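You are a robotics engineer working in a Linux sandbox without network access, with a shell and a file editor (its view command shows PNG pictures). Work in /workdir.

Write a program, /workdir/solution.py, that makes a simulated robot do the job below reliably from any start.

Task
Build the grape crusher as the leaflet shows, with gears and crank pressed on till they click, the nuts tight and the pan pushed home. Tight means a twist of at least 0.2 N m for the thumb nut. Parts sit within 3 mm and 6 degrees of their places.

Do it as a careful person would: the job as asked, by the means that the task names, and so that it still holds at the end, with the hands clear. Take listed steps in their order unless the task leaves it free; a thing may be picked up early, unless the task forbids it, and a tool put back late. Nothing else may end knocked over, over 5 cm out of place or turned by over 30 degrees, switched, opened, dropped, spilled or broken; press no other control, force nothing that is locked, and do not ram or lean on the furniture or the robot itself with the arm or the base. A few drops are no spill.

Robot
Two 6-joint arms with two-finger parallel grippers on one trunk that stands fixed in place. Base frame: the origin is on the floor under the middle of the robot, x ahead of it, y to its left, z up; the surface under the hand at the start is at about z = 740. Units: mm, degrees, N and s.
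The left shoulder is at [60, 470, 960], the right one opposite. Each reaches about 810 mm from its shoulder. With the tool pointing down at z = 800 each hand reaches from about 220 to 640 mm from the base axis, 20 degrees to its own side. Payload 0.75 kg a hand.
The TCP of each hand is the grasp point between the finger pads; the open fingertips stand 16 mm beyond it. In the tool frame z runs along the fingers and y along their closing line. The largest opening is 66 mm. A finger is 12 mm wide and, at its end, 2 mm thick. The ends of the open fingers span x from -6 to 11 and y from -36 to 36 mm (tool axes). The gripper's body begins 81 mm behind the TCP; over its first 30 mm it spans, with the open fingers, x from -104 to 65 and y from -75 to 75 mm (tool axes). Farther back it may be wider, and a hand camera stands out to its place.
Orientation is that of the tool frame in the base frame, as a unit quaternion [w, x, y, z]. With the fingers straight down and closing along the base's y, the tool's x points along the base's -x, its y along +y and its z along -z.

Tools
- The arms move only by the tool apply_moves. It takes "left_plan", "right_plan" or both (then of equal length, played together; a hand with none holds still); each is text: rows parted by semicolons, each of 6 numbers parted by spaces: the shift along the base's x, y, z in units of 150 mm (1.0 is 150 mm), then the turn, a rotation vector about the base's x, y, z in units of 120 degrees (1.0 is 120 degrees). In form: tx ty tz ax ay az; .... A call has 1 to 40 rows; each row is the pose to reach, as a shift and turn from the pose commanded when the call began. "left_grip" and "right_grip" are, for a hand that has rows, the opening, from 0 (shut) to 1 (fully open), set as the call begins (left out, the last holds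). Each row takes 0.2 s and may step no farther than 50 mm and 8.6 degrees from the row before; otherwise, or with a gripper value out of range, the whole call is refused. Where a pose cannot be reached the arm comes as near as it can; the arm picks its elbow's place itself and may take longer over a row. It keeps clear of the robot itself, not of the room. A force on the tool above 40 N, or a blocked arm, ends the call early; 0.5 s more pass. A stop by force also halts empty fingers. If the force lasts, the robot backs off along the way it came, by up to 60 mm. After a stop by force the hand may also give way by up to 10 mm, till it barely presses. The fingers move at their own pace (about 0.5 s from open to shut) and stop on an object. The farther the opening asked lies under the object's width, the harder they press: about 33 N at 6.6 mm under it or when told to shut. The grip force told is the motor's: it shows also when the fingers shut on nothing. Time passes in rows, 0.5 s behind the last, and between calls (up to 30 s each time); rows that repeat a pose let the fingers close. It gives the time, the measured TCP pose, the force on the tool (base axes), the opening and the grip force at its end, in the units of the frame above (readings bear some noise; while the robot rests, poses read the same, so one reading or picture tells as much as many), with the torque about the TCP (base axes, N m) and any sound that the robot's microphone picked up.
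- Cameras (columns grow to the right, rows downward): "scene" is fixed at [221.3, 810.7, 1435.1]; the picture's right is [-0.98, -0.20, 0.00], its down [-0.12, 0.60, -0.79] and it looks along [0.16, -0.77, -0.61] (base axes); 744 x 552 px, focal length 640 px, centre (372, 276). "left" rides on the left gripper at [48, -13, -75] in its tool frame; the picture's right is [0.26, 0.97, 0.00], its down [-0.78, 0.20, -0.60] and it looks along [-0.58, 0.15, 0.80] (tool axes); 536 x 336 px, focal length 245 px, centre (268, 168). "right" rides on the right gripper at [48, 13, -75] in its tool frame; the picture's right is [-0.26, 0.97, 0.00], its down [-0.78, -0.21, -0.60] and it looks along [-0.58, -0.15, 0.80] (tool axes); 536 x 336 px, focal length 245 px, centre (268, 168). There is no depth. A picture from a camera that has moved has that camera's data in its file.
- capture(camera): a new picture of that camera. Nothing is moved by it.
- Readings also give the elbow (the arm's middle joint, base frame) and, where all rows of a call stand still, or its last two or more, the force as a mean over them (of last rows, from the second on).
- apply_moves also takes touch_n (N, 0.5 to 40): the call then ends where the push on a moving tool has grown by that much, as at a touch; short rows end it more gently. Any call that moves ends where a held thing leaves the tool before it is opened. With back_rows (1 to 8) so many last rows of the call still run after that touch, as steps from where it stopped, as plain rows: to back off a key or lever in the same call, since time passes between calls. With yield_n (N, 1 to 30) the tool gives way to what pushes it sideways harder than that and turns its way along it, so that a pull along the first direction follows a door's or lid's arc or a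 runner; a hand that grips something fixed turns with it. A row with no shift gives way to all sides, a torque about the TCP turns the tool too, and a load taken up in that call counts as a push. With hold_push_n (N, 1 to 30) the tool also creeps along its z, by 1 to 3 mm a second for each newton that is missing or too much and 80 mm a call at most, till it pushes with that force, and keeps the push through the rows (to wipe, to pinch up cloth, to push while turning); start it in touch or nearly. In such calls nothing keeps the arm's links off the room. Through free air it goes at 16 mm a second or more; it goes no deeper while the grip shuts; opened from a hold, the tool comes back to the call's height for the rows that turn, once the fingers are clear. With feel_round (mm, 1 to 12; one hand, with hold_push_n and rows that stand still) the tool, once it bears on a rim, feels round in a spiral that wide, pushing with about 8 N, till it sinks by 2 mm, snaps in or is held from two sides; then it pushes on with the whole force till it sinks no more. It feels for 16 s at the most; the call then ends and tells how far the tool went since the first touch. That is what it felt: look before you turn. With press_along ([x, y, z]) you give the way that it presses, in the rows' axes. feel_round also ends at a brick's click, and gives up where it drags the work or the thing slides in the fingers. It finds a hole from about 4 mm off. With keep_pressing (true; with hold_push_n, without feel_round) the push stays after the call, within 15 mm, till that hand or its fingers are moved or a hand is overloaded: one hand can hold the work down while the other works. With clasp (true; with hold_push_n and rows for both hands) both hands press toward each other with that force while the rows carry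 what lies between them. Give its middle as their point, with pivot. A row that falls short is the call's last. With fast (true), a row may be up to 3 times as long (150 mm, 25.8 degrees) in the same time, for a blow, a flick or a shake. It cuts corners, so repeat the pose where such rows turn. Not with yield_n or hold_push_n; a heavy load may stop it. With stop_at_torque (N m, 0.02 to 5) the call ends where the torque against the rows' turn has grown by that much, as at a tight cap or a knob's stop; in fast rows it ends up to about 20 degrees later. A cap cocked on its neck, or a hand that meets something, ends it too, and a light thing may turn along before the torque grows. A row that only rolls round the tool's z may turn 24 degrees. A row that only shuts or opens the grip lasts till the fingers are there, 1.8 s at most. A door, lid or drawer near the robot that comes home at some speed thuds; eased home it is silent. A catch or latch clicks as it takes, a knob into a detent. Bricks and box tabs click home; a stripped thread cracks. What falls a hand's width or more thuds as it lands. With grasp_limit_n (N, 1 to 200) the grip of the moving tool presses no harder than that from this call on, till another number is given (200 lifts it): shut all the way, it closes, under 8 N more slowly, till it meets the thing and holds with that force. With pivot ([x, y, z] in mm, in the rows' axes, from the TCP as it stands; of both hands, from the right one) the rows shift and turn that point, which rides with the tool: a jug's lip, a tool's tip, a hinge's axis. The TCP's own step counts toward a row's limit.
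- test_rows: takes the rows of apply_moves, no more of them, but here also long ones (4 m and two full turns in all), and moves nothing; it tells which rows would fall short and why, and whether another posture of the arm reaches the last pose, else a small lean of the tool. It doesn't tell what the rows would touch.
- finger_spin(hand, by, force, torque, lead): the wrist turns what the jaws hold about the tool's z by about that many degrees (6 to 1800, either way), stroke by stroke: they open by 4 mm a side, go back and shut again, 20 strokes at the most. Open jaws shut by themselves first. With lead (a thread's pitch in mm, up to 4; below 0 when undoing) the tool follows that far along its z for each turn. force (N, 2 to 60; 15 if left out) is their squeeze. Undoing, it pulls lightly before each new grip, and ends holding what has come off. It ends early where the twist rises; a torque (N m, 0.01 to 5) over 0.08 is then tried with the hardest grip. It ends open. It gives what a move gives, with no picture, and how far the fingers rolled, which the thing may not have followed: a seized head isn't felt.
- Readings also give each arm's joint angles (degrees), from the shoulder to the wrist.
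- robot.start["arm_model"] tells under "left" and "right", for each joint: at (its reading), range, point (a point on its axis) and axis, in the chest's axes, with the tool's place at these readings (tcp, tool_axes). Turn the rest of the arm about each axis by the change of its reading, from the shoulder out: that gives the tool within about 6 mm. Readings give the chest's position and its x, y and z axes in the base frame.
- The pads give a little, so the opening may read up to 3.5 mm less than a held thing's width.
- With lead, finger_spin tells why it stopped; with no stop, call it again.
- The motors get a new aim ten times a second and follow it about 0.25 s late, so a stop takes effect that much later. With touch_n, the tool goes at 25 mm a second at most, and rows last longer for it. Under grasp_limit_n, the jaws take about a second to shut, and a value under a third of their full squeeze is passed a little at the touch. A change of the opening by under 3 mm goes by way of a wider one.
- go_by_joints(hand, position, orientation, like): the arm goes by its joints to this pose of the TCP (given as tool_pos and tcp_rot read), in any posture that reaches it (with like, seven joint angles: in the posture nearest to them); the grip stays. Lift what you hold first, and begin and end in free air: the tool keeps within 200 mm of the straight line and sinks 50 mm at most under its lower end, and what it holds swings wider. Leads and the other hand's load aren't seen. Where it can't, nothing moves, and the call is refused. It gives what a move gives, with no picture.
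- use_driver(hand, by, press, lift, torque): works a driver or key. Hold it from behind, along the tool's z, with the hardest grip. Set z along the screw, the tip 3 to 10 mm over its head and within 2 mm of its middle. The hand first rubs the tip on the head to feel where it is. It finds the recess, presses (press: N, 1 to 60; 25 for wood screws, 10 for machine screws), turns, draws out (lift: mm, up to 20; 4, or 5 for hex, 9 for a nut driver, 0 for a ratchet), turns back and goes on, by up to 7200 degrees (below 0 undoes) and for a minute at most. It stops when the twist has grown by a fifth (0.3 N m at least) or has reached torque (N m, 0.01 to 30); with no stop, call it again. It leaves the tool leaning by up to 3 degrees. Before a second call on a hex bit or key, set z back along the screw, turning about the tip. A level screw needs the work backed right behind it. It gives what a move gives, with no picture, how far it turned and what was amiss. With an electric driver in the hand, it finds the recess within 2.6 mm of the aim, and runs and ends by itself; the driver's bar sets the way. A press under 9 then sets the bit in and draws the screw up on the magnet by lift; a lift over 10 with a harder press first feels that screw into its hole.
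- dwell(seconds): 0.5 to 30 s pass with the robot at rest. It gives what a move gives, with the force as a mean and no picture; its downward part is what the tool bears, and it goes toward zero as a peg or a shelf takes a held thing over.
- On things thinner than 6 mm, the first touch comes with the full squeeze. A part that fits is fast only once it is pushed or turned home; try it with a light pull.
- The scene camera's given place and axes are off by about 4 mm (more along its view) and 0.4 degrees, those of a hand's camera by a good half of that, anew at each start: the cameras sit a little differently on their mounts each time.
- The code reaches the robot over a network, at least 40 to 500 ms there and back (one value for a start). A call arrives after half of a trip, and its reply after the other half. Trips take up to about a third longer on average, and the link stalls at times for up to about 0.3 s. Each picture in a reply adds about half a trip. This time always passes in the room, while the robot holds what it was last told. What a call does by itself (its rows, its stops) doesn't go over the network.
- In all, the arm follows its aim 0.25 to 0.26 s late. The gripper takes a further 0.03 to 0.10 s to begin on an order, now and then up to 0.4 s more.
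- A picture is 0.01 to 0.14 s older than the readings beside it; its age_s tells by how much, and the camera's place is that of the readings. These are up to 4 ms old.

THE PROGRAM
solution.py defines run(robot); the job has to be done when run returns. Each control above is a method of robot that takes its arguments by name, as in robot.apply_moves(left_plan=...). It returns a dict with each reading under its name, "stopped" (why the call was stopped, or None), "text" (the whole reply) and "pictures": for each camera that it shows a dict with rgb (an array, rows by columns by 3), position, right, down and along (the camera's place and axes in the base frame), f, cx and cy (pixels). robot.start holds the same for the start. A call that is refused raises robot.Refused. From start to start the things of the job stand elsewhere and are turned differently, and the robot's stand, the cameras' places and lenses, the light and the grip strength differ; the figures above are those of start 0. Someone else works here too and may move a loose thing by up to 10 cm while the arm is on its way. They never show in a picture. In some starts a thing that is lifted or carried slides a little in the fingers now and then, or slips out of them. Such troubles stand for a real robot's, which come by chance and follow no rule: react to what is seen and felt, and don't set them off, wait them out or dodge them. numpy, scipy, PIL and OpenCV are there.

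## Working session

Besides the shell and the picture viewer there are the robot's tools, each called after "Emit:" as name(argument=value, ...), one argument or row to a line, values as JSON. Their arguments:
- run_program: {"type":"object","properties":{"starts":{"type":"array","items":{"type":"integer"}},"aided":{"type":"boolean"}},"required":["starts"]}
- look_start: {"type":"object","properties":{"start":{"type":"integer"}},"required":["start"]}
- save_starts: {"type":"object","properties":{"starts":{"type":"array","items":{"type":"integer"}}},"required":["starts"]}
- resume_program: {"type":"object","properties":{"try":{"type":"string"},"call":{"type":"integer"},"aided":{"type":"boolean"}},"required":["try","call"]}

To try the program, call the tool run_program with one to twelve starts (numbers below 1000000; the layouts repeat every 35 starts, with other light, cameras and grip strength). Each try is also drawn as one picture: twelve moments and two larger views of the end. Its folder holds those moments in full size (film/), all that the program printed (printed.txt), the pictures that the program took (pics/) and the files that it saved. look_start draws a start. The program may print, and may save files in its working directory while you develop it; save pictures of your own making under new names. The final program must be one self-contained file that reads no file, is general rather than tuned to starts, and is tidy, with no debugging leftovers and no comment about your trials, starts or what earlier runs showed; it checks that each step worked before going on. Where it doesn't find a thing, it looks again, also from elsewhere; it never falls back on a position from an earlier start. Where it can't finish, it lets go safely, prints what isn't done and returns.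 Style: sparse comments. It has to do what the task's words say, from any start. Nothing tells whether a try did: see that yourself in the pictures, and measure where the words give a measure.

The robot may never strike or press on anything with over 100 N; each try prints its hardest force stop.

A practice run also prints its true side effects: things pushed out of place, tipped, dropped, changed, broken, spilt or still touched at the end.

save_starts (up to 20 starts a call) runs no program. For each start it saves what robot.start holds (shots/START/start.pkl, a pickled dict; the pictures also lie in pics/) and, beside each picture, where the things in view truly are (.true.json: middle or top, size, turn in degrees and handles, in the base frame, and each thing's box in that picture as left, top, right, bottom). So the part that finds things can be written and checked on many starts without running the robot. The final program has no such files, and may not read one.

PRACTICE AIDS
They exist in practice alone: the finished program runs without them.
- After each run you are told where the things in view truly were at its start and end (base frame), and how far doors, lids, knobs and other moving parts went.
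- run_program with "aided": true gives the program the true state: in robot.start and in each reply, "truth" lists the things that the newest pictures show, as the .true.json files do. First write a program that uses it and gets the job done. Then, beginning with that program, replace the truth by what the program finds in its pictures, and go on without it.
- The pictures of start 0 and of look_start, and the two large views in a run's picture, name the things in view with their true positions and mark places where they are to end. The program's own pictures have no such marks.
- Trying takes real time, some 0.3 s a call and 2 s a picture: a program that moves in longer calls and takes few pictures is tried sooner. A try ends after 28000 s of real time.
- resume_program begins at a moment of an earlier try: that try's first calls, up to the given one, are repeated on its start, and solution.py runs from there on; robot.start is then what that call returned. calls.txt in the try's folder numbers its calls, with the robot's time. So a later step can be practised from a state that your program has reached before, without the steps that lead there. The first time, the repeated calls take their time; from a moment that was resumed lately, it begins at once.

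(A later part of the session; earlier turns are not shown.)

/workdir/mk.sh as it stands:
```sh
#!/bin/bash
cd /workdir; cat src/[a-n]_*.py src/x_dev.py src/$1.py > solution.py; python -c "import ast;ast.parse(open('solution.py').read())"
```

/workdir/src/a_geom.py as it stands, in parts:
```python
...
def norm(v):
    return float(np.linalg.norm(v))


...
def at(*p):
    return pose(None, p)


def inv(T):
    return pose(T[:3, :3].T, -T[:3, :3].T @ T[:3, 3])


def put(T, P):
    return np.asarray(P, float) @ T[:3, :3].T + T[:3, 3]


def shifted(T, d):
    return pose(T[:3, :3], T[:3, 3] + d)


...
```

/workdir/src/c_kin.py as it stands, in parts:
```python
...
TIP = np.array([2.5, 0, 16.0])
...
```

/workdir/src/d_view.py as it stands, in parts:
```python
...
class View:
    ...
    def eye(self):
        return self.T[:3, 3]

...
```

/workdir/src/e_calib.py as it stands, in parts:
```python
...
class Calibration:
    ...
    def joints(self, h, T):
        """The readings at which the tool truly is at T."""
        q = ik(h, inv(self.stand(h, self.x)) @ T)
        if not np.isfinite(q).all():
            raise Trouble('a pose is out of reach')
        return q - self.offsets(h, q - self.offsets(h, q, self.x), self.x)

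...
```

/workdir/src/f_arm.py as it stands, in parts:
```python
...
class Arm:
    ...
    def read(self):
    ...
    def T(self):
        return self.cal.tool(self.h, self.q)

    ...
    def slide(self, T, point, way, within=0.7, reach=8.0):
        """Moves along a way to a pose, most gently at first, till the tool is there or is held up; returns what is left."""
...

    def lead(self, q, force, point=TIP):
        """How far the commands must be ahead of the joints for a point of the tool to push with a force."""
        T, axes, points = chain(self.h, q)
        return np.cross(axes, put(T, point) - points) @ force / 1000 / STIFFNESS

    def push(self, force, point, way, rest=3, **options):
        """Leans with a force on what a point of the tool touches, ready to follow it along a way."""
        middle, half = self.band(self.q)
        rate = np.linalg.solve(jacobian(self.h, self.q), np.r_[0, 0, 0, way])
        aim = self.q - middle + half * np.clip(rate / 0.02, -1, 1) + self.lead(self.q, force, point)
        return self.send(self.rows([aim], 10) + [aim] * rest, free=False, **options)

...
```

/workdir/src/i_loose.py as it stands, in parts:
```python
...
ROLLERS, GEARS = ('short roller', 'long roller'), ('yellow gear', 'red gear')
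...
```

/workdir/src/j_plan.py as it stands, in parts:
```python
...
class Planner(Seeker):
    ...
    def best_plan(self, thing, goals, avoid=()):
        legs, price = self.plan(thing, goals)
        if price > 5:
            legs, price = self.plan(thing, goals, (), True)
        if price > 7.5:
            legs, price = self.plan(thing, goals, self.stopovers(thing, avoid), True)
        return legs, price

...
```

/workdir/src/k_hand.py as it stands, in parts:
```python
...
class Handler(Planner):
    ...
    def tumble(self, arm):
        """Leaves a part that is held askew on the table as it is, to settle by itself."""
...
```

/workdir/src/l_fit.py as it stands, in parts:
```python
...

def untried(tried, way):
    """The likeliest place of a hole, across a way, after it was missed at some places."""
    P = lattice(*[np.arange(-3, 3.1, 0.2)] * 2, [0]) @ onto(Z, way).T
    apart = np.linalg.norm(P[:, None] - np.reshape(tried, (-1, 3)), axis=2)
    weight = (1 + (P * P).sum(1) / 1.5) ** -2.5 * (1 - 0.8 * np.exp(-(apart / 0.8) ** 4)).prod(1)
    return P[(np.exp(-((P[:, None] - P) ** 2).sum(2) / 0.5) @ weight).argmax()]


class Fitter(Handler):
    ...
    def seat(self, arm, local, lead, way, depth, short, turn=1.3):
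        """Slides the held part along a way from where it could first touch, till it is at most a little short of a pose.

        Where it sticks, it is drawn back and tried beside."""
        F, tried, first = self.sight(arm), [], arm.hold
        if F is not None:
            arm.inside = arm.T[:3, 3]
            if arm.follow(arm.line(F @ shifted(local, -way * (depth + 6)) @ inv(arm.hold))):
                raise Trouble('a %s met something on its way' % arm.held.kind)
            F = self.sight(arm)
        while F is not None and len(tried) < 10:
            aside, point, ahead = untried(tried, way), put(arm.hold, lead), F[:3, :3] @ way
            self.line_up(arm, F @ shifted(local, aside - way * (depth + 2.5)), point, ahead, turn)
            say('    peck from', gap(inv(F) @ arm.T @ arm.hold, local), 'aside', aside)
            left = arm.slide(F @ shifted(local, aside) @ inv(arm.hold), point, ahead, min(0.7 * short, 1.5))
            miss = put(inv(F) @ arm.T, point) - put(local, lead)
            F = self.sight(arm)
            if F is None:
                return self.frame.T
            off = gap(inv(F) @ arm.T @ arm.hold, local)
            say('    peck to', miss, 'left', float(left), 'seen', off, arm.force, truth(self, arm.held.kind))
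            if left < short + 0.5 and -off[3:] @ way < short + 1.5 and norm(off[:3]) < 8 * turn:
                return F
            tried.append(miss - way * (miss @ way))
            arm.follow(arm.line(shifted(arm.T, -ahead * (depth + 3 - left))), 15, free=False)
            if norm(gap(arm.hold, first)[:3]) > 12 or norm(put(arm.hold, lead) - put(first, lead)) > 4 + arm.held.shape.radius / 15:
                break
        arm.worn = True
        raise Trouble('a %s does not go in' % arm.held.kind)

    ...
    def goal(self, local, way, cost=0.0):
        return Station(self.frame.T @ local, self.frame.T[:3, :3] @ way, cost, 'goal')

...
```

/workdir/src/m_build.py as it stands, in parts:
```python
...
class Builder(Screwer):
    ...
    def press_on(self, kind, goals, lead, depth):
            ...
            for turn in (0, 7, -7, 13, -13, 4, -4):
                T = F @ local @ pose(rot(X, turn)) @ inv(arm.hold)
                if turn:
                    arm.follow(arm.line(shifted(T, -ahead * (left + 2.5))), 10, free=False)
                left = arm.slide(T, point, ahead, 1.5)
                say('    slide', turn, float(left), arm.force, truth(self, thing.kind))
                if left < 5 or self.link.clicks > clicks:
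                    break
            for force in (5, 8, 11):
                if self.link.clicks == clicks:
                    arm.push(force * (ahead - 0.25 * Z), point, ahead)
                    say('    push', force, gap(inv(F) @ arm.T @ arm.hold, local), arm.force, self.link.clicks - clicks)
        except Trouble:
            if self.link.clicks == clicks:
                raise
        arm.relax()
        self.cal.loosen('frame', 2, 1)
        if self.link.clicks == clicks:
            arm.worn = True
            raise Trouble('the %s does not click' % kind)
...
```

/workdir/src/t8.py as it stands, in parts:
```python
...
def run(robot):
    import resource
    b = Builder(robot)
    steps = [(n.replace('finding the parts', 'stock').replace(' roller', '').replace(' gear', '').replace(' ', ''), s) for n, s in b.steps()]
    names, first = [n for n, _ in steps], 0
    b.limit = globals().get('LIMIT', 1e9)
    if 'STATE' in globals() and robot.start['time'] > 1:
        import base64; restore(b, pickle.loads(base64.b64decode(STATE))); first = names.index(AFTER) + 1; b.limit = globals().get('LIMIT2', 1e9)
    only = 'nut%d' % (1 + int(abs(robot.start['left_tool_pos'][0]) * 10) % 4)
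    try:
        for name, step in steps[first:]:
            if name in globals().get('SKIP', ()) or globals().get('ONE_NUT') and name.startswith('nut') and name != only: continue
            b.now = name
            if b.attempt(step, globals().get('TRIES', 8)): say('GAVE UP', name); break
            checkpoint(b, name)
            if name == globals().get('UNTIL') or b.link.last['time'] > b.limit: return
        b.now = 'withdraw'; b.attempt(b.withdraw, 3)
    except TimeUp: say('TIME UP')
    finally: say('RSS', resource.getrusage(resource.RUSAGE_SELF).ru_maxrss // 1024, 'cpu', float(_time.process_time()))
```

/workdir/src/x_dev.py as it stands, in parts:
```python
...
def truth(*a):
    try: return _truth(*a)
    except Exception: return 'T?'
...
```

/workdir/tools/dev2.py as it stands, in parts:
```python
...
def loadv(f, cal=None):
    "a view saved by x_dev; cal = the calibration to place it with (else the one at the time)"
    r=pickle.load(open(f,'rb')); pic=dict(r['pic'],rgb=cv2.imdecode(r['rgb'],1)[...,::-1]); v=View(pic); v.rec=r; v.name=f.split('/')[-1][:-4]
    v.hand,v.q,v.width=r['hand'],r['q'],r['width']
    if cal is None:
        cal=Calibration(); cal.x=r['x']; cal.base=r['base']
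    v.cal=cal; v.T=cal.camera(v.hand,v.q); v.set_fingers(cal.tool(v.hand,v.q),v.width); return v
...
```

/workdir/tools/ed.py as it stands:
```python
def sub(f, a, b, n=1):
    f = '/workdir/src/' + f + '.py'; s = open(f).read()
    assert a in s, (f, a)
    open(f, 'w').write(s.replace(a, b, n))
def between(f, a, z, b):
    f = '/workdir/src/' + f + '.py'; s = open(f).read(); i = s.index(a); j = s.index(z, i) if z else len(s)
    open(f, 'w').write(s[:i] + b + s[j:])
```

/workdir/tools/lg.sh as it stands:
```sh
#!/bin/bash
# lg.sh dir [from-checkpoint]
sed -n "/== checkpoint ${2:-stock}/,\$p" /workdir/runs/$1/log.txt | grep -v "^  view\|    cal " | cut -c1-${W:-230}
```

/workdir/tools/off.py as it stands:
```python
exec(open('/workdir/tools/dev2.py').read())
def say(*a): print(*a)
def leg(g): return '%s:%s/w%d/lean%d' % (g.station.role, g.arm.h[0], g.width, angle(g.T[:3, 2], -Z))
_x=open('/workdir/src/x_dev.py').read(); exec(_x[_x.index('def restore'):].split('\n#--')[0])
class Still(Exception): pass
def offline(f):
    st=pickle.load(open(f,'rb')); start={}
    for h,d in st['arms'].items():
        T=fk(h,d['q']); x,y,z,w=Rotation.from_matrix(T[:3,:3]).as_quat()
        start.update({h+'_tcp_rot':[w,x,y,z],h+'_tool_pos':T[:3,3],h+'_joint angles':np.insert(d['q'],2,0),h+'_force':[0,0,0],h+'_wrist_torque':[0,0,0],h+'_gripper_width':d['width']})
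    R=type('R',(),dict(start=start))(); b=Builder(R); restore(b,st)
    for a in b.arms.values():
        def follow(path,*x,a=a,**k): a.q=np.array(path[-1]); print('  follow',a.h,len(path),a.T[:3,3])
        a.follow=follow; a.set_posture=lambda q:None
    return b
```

```bash
cd /workdir; W=170 tools/lg.sh 039_start59 block4 | sed -n '1,/checkpoint short/p' | grep -v "^    frame\|peck from" | head -20;  W=170 tools/lg.sh 039_start59 yellow | sed -n '1,/checkpoint red/p' | grep -v "^    frame\|peck from"
```

```text
== checkpoint block4 call 237 t 460.70
  best_plan short roller loose [ 448.34 -162.31  776.  ] 3.48 [('start:r/w39/l9', 'goal:r/w39/l42')] 
  close_on short roller width 38.70 of 39.20 miss [ 0.53  0.01 -0.67] 
  STOP apply_moves stopped in row 5 (right hand): the held thing left the tool; the commanded pose is now the measured one
  ! see_hold fails, width 0.00
TROUBLE short a short roller has gone astray
  regain done t 486.30 
  inspect ('short roller',) [ 446.16 -162.93  773.85] -> short roller [ 445.82 -162.97  774.3 ] [-0.   -0.04  1.  ] 0.67 0.89 clue 0.77 
  best_plan short roller loose [ 445.82 -162.97  774.3 ] 3.68 [('start:r/w39/l27', 'goal:r/w39/l42')] 
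  close_on short roller width 39.00 of 39.20 miss [ 0.47 -1.1  -1.7 ] 
  best_plan short roller held [ 446.73 -162.55  775.54] 4.51 [('start:r/w39/l9', 'goal:r/w39/l42')] 
    peck to [-0.74 -1.78 -1.93] left -1.93 seen [-0.06  0.29 -0.19 -0.92 -2.57 -2.5 ] [-3.1 -2.1 -2.2] T[-7, 21, 110] y-91 t89
    found short roller 0.83 415 [-0.74 -1.21 -0.89  1.72  0.37 -0.1 ]
== checkpoint short call 277 t 531.80
== checkpoint yellow call 413 t 751.30
  best_plan red gear loose [ 513.52 -356.21  795.3 ] 6.03 [('start:r/w45/l48', 'goal:r/w45/l67')] 
  close_on red gear width 44.00 of 45.40 miss [-0.94 -1.55  0.8 ] 
  best_plan red gear held [ 511.47 -355.85  794.53] 3.30 [('start:r/w45/l24', 'goal:r/w45/l67')] 
    peck to [-5.5   1.72  0.3 ] left 5.50 seen [-0.8   0.1   0.25 -5.83  1.47  0.36] [-2.4 -2.9 -1. ] T[-94, -20, 102] y-90 t90
    peck to [-6.79  2.51  1.  ] left 6.79 seen [-0.61  0.63  0.11 -6.89  2.29  1.04] [-2.1 -2.6 -0.1] T[-95, -19, 103] y-90 t89
    peck to [-6.27  0.13  0.65] left 6.27 seen [-0.75  0.79  0.23 -6.14  0.5   0.86] [-1.9 -1.7 -1.7] T[-94, -21, 102] y-90 t89
    peck to [-5.38  1.97  0.76] left 5.38 seen [-0.66  0.68 -0.41 -5.73  1.67  0.69] [ 2.1  1.1 -2.2] T[-94, -19, 102] y-91 t89
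    peck to [-7.26  4.09  3.48] left 7.26 seen [-0.39  1.03  0.29 -6.85  4.06  3.57] [ 1.6  2.1 -1.4] T[-95, -17, 105] y-90 t89
    peck to [-5.7   0.52  0.38] left 5.70 seen [-0.44  0.59 -0.61 -5.99  0.65  0.54] [ 0.1 -1.1 -0.2] T[-94, -20, 102] y-91 t89
    peck to [-6.63  1.85  1.17] left 6.63 seen [-0.6   0.84 -0.23 -6.34  1.82  1.22] [ 0.6  2.3 -2.3] T[-94, -19, 103] y-91 t89
    peck to [-5.64 -0.01  0.11] left 5.64 seen [-0.45  0.6  -0.3  -5.67  0.21  0.23] [-1.4 -1.7 -1.2] T[-94, -21, 102] y-90 t90
    peck to [-5.53  0.9   0.03] left 5.53 seen [-1.09  0.45  0.37 -5.57  0.74  0.37] [-1.3 -0.5 -1. ] T[-94, -20, 102] y-90 t90
    peck to [ 0.31  0.54 -0.68] left -0.31 seen [ 0.03  0.35  0.58  0.72  0.69 -0.91] [-1.2 -2.7  1.4] T[-87, -20, 100] y-89 t90
    slide 0 19.11 [-0.7 -1.4  0.3] T[-84, -21, 101] y-90 t90
    slide 7 15.81 [-2.9 -2.  -0.6] T[-81, -21, 101] y-91 t90
    slide -7 19.47 [-2.3 -1.6  0.4] T[-85, -20, 101] y-88 t89
    slide 13 8.81 [-11.8 -11.9   4.9] T[-74, -19, 100] y-88 t91
    slide -13 12.15 [-1.5 -1.8 -1.1] T[-78, -21, 102] y-87 t87
    slide 4 11.04 [-1.9 -0.9  1.6] T[-77, -21, 101] y-89 t89
    slide -4 14.04 [-1.8 -1.5 -2. ] T[-80, -20, 101] y-88 t89
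    push 5 [-2.93  1.44  0.83 -9.07 -1.99 -0.62] [-3.1  1.4  2.4] 0
    push 8 [-2.36  2.22  0.64 -4.99 -2.25 -0.47] [-5.2  4.5  2. ] 0
    push 11 [-2.08  2.84  0.83 -1.59 -2.36 -0.65] [-9.1  3.5  3.9] 0
TROUBLE red the red gear does not click
  regain done t 919.90 
  best_plan red gear held [ 511.47 -355.85  794.53] 18.35 [('start:r/w45/l26', 'goal:r/w45/l67')] 
    peck to [-5.97  0.67 -0.05] left 5.97 seen [-0.88  0.7   0.18 -6.14  0.53  0.08] [-1.2 -1.1 -2.1] T[-94, -21, 101] y-90 t89
    peck to [-6.58  0.8   0.55] left 6.58 seen [-0.5   0.78 -0.21 -6.71  0.9   0.46] [-0.6 -1.9 -1.7] T[-94, -20, 102] y-91 t89
    peck to [-5.88  1.62  0.47] left 5.88 seen [-1.28  1.27 -0.02 -5.72  1.55  0.74] [-2.3 -1.6 -1.9] T[-94, -20, 102] y-91 t89
    peck to [-7.98  0.14  0.19] left 7.98 seen [-0.64  0.38 -0.17 -7.87  0.19  0.2 ] [-2.2 -2.1 -1.2] T[-96, -21, 102] y-90 t89
    peck to [-5.44  0.37  0.3 ] left 5.44 seen [-0.45  1.11 -0.53 -5.93  0.41  0.38] [-0.8 -1.4 -0.8] T[-94, -21, 102] y-91 t89
    peck to [-5.67  0.73  0.03] left 5.67 seen [-1.03  1.3   0.26 -5.14  0.71  0.31] [-1.1 -0.7 -1.6] T[-93, -21, 102] y-90 t89
    peck to [-6.89  0.35 -1.4 ] left 6.89 seen [-0.85  1.06 -0.66 -7.14  0.38 -1.42] [-1.2 -1.4 -1. ] T[-95, -21, 100] y-91 t89
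    peck to [-6.28 -0.75  0.29] left 6.28 seen [-0.91  0.87 -0.01 -6.25 -0.67  0.31] [-0.9 -2.  -1.8] T[-94, -22, 102] y-90 t89
    peck to [-5.66  0.08 -0.14] left 5.66 seen [-0.96  1.08 -0.62 -5.76  0.09  0.09] [-0.9 -1.4 -1.4] T[-93, -21, 101] y-91 t89
    peck to [-5.82  1.29  1.06] left 5.82 seen [-0.84  0.31  0.38 -5.94  1.05  0.96] [-0.7  0.8 -2.2] T[-94, -20, 102] y-90 t89
TROUBLE red a red gear does not go in
  regain done t 1008.10 
  best_plan red gear held [ 511.47 -355.85  794.53] 18.25 [('start:r/w45/l25', 'goal:r/w45/l40')] 
    peck to [-4.38  2.09 -1.43] left 4.38 seen [-0.98  0.2   0.21 -4.72  2.17 -1.34] [-9.3 -9.5  5.5] T[-93, -19, 100] y-90 t90
    peck to [ 1.31 -0.37  0.16] left -1.31 seen [-0.36  0.05  0.07  1.82  0.08  0.08] [-4.3 -5.4 -0.5] T[-87, -21, 101] y-90 t90
    slide 0 -0.25 [-5.2 -4.3  0.9] T[-65, -21, 101] y-90 t90
  TEXT 618 heard: snap
    push 5 [-0.63  0.32 -0.56  1.65 -0.24 -0.5 ] [-8.2 -3.   0.8] 1
    found red gear 0.85 605 [ 3.15  0.18 -0.03 -0.11 -0.34 -0.04]
== checkpoint red call 622 t 1043.50
```

```bash
cd /workdir; W=170 tools/lg.sh 039_start56 bar1 | sed -n '1,/checkpoint bar2/p' | grep -v "^    frame\|peck from" | head -24;  W=170 tools/lg.sh 039_start69 block2 | sed -n '1,/checkpoint block3/p' | grep -v "^    frame\|peck from";  W=170 tools/lg.sh 039_start69 bar2 | sed -n '1,/checkpoint yellow/p' | grep -v "^    frame\|peck from" | head -14
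```

```text
== checkpoint bar1 call 355 t 731.90
  inspect ('bar',) [ 575.36 -290.46  757.78] -> bar [ 574.24 -290.12  758.44] [ 0.01 -0.    1.  ] 0.47 0.67 clue 1.00 
  best_plan bar loose [ 574.24 -290.12  758.44] 0.68 [('start:r/w14/l24', 'goal:r/w14/l23')] 
  close_on bar width 13.10 of 14 miss [ 0.19 -0.08  0.88] 
    hold bar sup 0.84 size 926 change [ 0.16  2.95  0.58 -2.99 -0.17 -0.93] width 13.10
  best_plan bar held [ 573.01 -290.05  757.53] 0.34 [('start:r/w14/l22', 'goal:r/w14/l21')] 
    peck to [ 1.42 -0.24 20.09] left 20.09 seen [ 1.65  0.29 -0.35  1.22 -0.31 20.9 ] [8. 6. 2.] T[-50, 3, 142] y-90 t1
    peck to [ 0.66  1.56 20.65] left 20.65 seen [ 1.69 -0.18  0.26  0.89  2.34 21.19] [4.9 4.  9.4] T[-50, 5, 142] y-89 t2
    peck to [ 1.06  0.89 21.22] left 21.22 seen [ 1.68 -0.4   0.03  0.57  0.47 21.27] [5.3 4.3 5.7] T[-50, 4, 142] y-90 t1
    peck to [ 0.11  1.11 21.39] left 21.39 seen [ 1.55 -0.73 -0.39  0.09  0.76 20.86] [6.6 6.7 5.8] T[-51, 4, 142] y-90 t2
    peck to [ 0.38  0.84 20.83] left 20.83 seen [ 1.49 -0.63  0.12  0.64  0.81 20.88] [5.9 4.6 6.4] T[-50, 5, 142] y-90 t2
    peck to [-0.49  0.42 20.74] left 20.74 seen [ 1.49 -0.13 -0.25 -0.42  0.72 21.02] [5.9 4.3 6.7] T[-51, 4, 142] y-90 t1
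    peck to [ 0.31  0.26 21.36] left 21.36 seen [ 1.41 -0.69  0.54 -0.03  0.03 21.34] [6.5 5.1 6.6] T[-51, 4, 142] y-89 t2
    peck to [ 0.92  0.23 21.45] left 21.45 seen [ 1.61 -0.09  0.15  1.11 -0.01 21.49] [4.1 3.6 1.3] T[-50, 4, 142] y-90 t2
TROUBLE bar2 a pose is out of reach
  regain done t 846.20 
  best_plan bar held [ 573.01 -290.05  757.53] 3.77 [('start:r/w14/l14', 'goal:r/w14/l15')] 
    peck to [ 1.08  1.64 21.11] left 21.11 seen [ 0.99  0.76  0.71  1.87  1.21 20.44] [6.7 6.9 4.4] T[-50, 5, 142] y-89 t10
    peck to [ 0.71  0.92 20.41] left 20.41 seen [ 1.11 -0.51  0.09 -0.41  1.32 20.43] [-7.7 -7.8  3. ] T[-52, 5, 142] y-90 t11
    peck to [ 0.45  1.47 20.69] left 20.69 seen [ 1.3  -0.36  0.02  0.54  1.22 20.75] [5.3 6.5 5.5] T[-51, 5, 142] y-90 t10
    peck to [ 0.34  0.84 20.46] left 20.46 seen [ 0.96 -0.41 -0.09  0.78  1.38 20.37] [-4.8 -4.8  8.2] T[-51, 5, 142] y-90 t10
    peck to [ 0.23  0.67 20.49] left 20.49 seen [ 0.98  0.    0.1   0.22  0.53 20.26] [4.1 5.6 2.3] T[-51, 5, 142] y-90 t10
    peck to [ 1.04  0.87 20.6 ] left 20.60 seen [ 0.99 -0.69  0.1   0.64  0.86 20.66] [7.7 7.9 2.2] T[-51, 5, 143] y-90 t11
    peck to [-0.27  0.63 20.44] left 20.44 seen [ 1.   -0.65  0.32 -0.18  0.76 20.3 ] [6.7 8.1 4. ] T[-52, 5, 142] y-90 t11
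== checkpoint block2 call 188 t 309.20
  inspect ('block',) [474.95  -8.05 748.87] -> block [474.87  -9.26 747.78] [1.   0.01 0.02] 0.65 0.82 clue 1.00 
  best_plan block loose [474.87  -9.26 747.78] 18.19 [('start:l/w16/l29', 'table:l/w16/l29'), ('table:l/w27/l42', 'table:l/w27/l48'), ('table:r/w18/l0', 'goal:r/w18/l0')]
  close_on block width 16.20 of 16.60 miss [-0.98 -0.65 -0.71] 
    hold block sup 0.81 size 269 change [ 0.39  2.74 -1.16  0.31  0.19  0.68] width 16.10
  best_plan block held [474.8   -8.71 749.78] 15.22 [('start:l/w16/l152', 'table:l/w16/l27'), ('table:l/w27/l42', 'table:l/w27/l48'), ('table:r/w18/l0', 'goal:r/w18/l0')]
  ! see_hold fails, width 0.00
  ! set_down a block has gone astray
TROUBLE block3 a block has gone astray
  regain done t 365.20 
  inspect ('block',) [411.51  95.89 759.14] -> block [411.71  95.52 759.56] [-0.    0.01  1.  ] 0.74 0.85 clue 1.00 
  best_plan block loose [411.71  95.52 759.56] 4.40 [('start:l/w18/l0', 'table:l/w18/l0'), ('table:r/w18/l0', 'goal:r/w18/l0')] (6.0s cpu-wall)
  close_on block width 17.10 of 18 miss [ 0.1   0.6  -1.53] 
  best_plan block held [412.29  96.08 760.53] 4.20 [('start:l/w18/l0', 'table:l/w18/l0'), ('table:r/w18/l0', 'goal:r/w18/l0')] 
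  set_down done t 402.40 
  best_plan block loose [294.92 -32.57 747.53] 0.81 [('start:r/w18/l1', 'goal:r/w18/l0')] 
  close_on block width 17.20 of 18 miss [-0.43  0.56  0.42] 
  best_plan block held [294.82 -33.77 747.91] 0.56 [('start:r/w18/l0', 'goal:r/w18/l0')] 
    peck to [ 0.11  0.29 -1.76] left -1.76 seen [-0.16  0.43  0.38  0.03  0.52 -2.04] [ 1.3 -0.3  3. ] T[-46, 23, 97] y90 t1
    found block 0.84 321 [-1.47  0.81 -0.23  0.11  0.9   0.64]
== checkpoint block3 call 249 t 436.00
== checkpoint bar2 call 673 t 955.40
  best_plan yellow gear loose [ 442.23 -489.13  795.3 ] 2.44 [('start:r/w45/l52', 'goal:r/w45/l33')] 
  close_on yellow gear width 44.40 of 45.40 miss [ 0.99 -0.7  -1.32] 
  best_plan yellow gear held [ 442.42 -488.61  795.06] 2.37 [('start:r/w45/l32', 'goal:r/w45/l35')] 
    peck to [-5.7   0.59 -0.07] left 5.70 seen [ 0.6  -0.64  0.34 -5.61  0.57  0.11] [-2.  -1.   2.8] T[-70, 23, 99] y-90 t90
    peck to [-6.4  -0.44 -1.18] left 6.40 seen [-0.1   0.06  0.34 -6.32 -0.57 -0.96] [-4.2 -4.4 -0.3] T[-71, 22, 98] y-90 t90
    peck to [-5.35  1.53  0.5 ] left 5.35 seen [-0.44  0.56  0.65 -5.28  1.57  0.84] [-4.9 -3.2  2.1] T[-70, 24, 100] y-90 t89
    peck to [-6.31  0.27 -1.06] left 6.31 seen [ 0.5  -0.06  0.07 -6.39  0.15 -1.42] [-1.6 -1.4  0.7] T[-71, 23, 98] y-90 t90
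    peck to [-6.13 -0.47 -0.26] left 6.13 seen [ 0.28  0.29  0.32 -6.28 -0.6  -0.11] [-3.4 -4.3  0. ] T[-71, 22, 99] y-90 t90
    peck to [-5.34  0.82  0.17] left 5.34 seen [ 0.11 -0.2   0.2  -5.26  1.17  0.25] [-3.3 -1.   3.4] T[-70, 24, 99] y-90 t90
    peck to [-6.31 -0.11 -0.17] left 6.31 seen [-0.17  0.27  0.31 -6.26 -0.47 -0.08] [-5.7 -6.   0.7] T[-71, 22, 99] y-90 t90
    peck to [-5.1   1.56  0.31] left 5.10 seen [ 0.08  0.2   0.12 -5.32  1.59  0.31] [-8.5 -6.2  2.8] T[-70, 25, 99] y-90 t90
    peck to [-6.38  1.03 -1.32] left 6.38 seen [-0.6   0.6   0.2  -6.25  1.12 -1.17] [-8.2 -6.9  1.2] T[-71, 24, 97] y-90 t89
    peck to [-5.18  0.66  0.76] left 5.18 seen [ 0.12  0.35  0.36 -5.17  0.5   0.69] [-3.5 -2.5  2.3] T[-70, 24, 100] y-90 t90
```

```bash
cd /workdir; python - <<'EOF'
exec(open('/workdir/tools/ed.py').read())
sub('f_arm',"""    def lead(self, q, force, point=TIP):""","""    def rub(self, T, fast, slow, force):
        \"\"\"Bears on with a force while the tool swings quickly along one offset from a pose and slowly along another.\"\"\"
        path = [self.joints(shifted(T, fast * math.sin(4 * t) + slow * math.sin(t))) for t in np.linspace(0, 2 * math.pi, 33)[1:]]
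        self.follow(path, 12, force, free=False)

    def lead(self, q, force, point=TIP):""")
sub('l_fit',"""def untried(tried, way):""","""FEEL = {'bar': (6 * Y, 2.2 * X), 'hopper': (4 * Y, 3 * X), **dict.fromkeys(('pan', 'crank', *GEARS), (3.5 * Y, 2.5 * Z))}


def untried(tried, way):""")
sub('l_fit',"""            left = arm.slide(F @ shifted(local, aside) @ inv(arm.hold), point, ahead, min(0.7 * short, 1.5))
            miss = put(inv(F) @ arm.T, point) - put(local, lead)
""","""            T, within = F @ shifted(local, aside) @ inv(arm.hold), min(0.7 * short, 1.5)
            left = arm.slide(T, point, ahead, within)
            if left > short + 0.5 and len(tried) % 2 and arm.held.kind in FEEL:
                arm.rub(shifted(T, -ahead * left), *FEEL[arm.held.kind] @ F[:3, :3].T, 3 * ahead)
                rest = put(T, point) - put(arm.T, point)
                say('    rub from', float(left), 'to', -rest, arm.force, truth(self, arm.held.kind))
                left = arm.slide(shifted(T, ahead * (rest @ ahead) - rest), point, ahead, within) if rest @ ahead < left - 1.5 else rest @ ahead
            miss = put(inv(F) @ arm.T, point) - put(local, lead)
""")
sub('l_fit',"Where it sticks, it is drawn back and tried beside.","Where it sticks, it is drawn back and tried beside, and every other time it feels about for the hole.")
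sub('m_build',"""            for force in (5, 8, 11):
                if self.link.clicks == clicks:
                    arm.push(force * (ahead - 0.25 * Z), point, ahead)
""","""            for force in ((5, 0, -1.2), (8, 0, -2), (8, -4, 0), (8, 4, -2), (11, 0, -3), (11, -3, 2)):
                if self.link.clicks == clicks:
                    arm.push(F[:3, :3] @ force, point, ahead)
""")
sub('t8',"""    only = 'nut%d'""","""    if globals().get('NO_SCREW'): b.screw = lambda nut: None
    only = 'nut%d'""")
EOF
cat > /tmp/d42.py <<'EOF'
exec(open('/workdir/tools/off.py').read())
b=offline('/workdir/runs/039_start50/ck_pan.pkl')
v=loadv('/workdir/runs/039_start50/v046.pkl'); r=v.rec
t=min([t for t in b.things if t.kind=='block'],key=lambda t:norm(t.T[:3,3]-[370,68,758]))
a=b.arms[v.hand]; a.q=v.q; a.held=t; a.hold=r['hold'][1]; a.span=27.8; a.width=27; t.state='held'
t0=time.time(); print(b.best_plan(t,[b.goal(at(50, 21, z), (131 - z) * Z, cost) for z, cost in ((98, 0), (107, 3), (113, 6), (117.8, 10))])[1])
b.set_down=lambda t,l: print(l.station.cost,l.T,l.part)
b.tumble(a); print(time.time()-t0)
print(FEEL['bar']@np.eye(3))
EOF
python /tmp/d42.py
```

```text
inf
3.239034136772209 [[   0.2    -0.97    0.17  395.25]
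 [  -0.74   -0.26   -0.62 -157.58]
 [   0.64   -0.     -0.77  762.31]
 [   0.      0.      0.      1.  ]] [[  -0.3    -0.95    0.07  395.25]
 [   0.91   -0.31   -0.27 -161.59]
 [   0.28   -0.02    0.96  752.76]
 [   0.      0.      0.      1.  ]]
2.4964804649353027
[[0.  6.  0. ]
 [2.2 0.  0. ]]
```

```bash
cd /workdir; cat > solution.py <<'EOF'
import time
def run(robot):
    print(time.strftime('%H:%M:%S'))
    for _ in range(2):
        robot.dwell(seconds=25)
    print(time.strftime('%H:%M:%S'))
EOF
```

```text
(no output)
```

Emit:
run_program(
  starts=[0],
  aided=true,
)

```text
start 0: the program ran to its end; ended at 51 s after 2 calls; force stops 0; side effects: none; picture: runs/040_start0/film.png
truly, at the start (base frame, mm): mash pan middle [348.0, 315.0, 773.0], turned 81.0 degrees; bearing block middle [623.0, 59.0, 748.0], turned 89.0 degrees; bearing block middle [349.0, -38.0, 748.0], turned 29.0 degrees; bearing block middle [442.0, 83.0, 748.0], turned -59.0 degrees; bearing block middle [472.0, 389.0, 748.0], turned -45.0 degrees; short shaft roller middle [434.0, -255.0, 776.0], turned -86.0 degrees; long shaft roller middle [428.0, -326.0, 776.0], turned -86.0 degrees; clamp bar middle [443.0, -521.0, 749.0], turned 176.0 degrees; clamp bar middle [664.0, -437.0, 747.0], turned -94.0 degrees; hopper middle [601.0, 258.0, 775.0], turned -15.0 degrees; gear middle [490.0, -388.0, 795.0], turned -86.0 degrees; gear middle [494.0, -452.0, 795.0], turned -86.0 degrees; crank middle [366.0, 153.0, 798.0], turned -90.0 degrees; thumb nut middle [304.0, -232.0, 748.0], turned -22.0 degrees; thumb nut middle [560.0, -285.0, 759.0], turned -61.0 degrees; thumb nut middle [315.0, -414.0, 748.0], turned 32.0 degrees
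truly, at the end (base frame, mm): mash pan middle [348.0, 315.0, 773.0], turned 81.0 degrees; bearing block middle [623.0, 59.0, 748.0], turned 89.0 degrees; bearing block middle [349.0, -38.0, 748.0], turned 29.0 degrees; bearing block middle [442.0, 83.0, 748.0], turned -59.0 degrees; bearing block middle [472.0, 389.0, 748.0], turned -45.0 degrees; short shaft roller middle [434.0, -255.0, 776.0], turned -86.0 degrees; long shaft roller middle [428.0, -326.0, 776.0], turned -86.0 degrees; clamp bar middle [443.0, -521.0, 749.0], turned 176.0 degrees; clamp bar middle [664.0, -437.0, 747.0], turned -94.0 degrees; hopper middle [601.0, 258.0, 775.0], turned -15.0 degrees; gear middle [490.0, -388.0, 795.0], turned -86.0 degrees; gear middle [494.0, -452.0, 795.0], turned -86.0 degrees; crank middle [366.0, 153.0, 798.0], turned -90.0 degrees; thumb nut middle [304.0, -232.0, 748.0], turned -22.0 degrees; thumb nut middle [560.0, -285.0, 759.0], turned -61.0 degrees; thumb nut middle [315.0, -414.0, 748.0], turned 32.0 degrees
06:58:53
06:59:29
```

Emit:
run_program(
  starts=[1],
  aided=true,
)

```text
start 1: the program ran to its end; ended at 51 s after 2 calls; force stops 0; side effects: none; picture: runs/041_start1/film.png
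truly, at the start (base frame, mm): mash pan middle [360.0, 218.0, 773.0], turned 62.0 degrees; bearing block middle [385.0, -182.0, 748.0], turned -125.0 degrees; bearing block middle [485.0, -16.0, 749.0], turned -16.0 degrees; bearing block middle [370.0, -103.0, 748.0], turned -151.0 degrees; bearing block middle [512.0, 282.0, 754.0], turned 90.0 degrees; short shaft roller middle [468.0, -344.0, 776.0], turned -92.0 degrees; long shaft roller middle [456.0, -413.0, 776.0], turned -92.0 degrees; clamp bar middle [442.0, -275.0, 749.0], turned -178.0 degrees; clamp bar middle [665.0, -358.0, 749.0], turned 86.0 degrees; hopper middle [561.0, 136.0, 776.0], turned 7.0 degrees; gear middle [512.0, -481.0, 795.0], turned -92.0 degrees; gear middle [510.0, -545.0, 795.0], turned -92.0 degrees; crank middle [382.0, 52.0, 798.0], turned -90.0 degrees; thumb nut middle [306.0, -510.0, 748.0], turned -43.0 degrees; thumb nut middle [311.0, -571.0, 748.0], turned 134.0 degrees; thumb nut middle [589.0, -495.0, 759.0], turned -79.0 degrees
truly, at the end (base frame, mm): mash pan middle [360.0, 218.0, 773.0], turned 62.0 degrees; bearing block middle [385.0, -182.0, 748.0], turned -125.0 degrees; bearing block middle [485.0, -16.0, 749.0], turned -16.0 degrees; bearing block middle [370.0, -103.0, 748.0], turned -151.0 degrees; bearing block middle [512.0, 282.0, 754.0], turned 90.0 degrees; short shaft roller middle [468.0, -344.0, 776.0], turned -92.0 degrees; long shaft roller middle [456.0, -413.0, 776.0], turned -92.0 degrees; clamp bar middle [442.0, -275.0, 749.0], turned -178.0 degrees; clamp bar middle [665.0, -358.0, 749.0], turned 86.0 degrees; hopper middle [561.0, 136.0, 776.0], turned 7.0 degrees; gear middle [512.0, -481.0, 795.0], turned -92.0 degrees; gear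 middle [510.0, -545.0, 795.0], turned -92.0 degrees; crank middle [382.0, 52.0, 798.0], turned -90.0 degrees; thumb nut middle [306.0, -510.0, 748.0], turned -43.0 degrees; thumb nut middle [311.0, -571.0, 748.0], turned 134.0 degrees; thumb nut middle [589.0, -495.0, 759.0], turned -79.0 degrees
07:00:06
07:00:40
```

```bash
cd /workdir; ls runs | tail -3; cat runs/04*/printed.txt
```

```text
039_start69
040_start0
041_start1
06:58:53
06:59:29
07:00:06
07:00:40
```

```bash
cd /workdir; ./mk.sh t8; echo "NO_SCREW=True; LIMIT=1600; TRIES=6" >> solution.py
```

```text
(no output)
```

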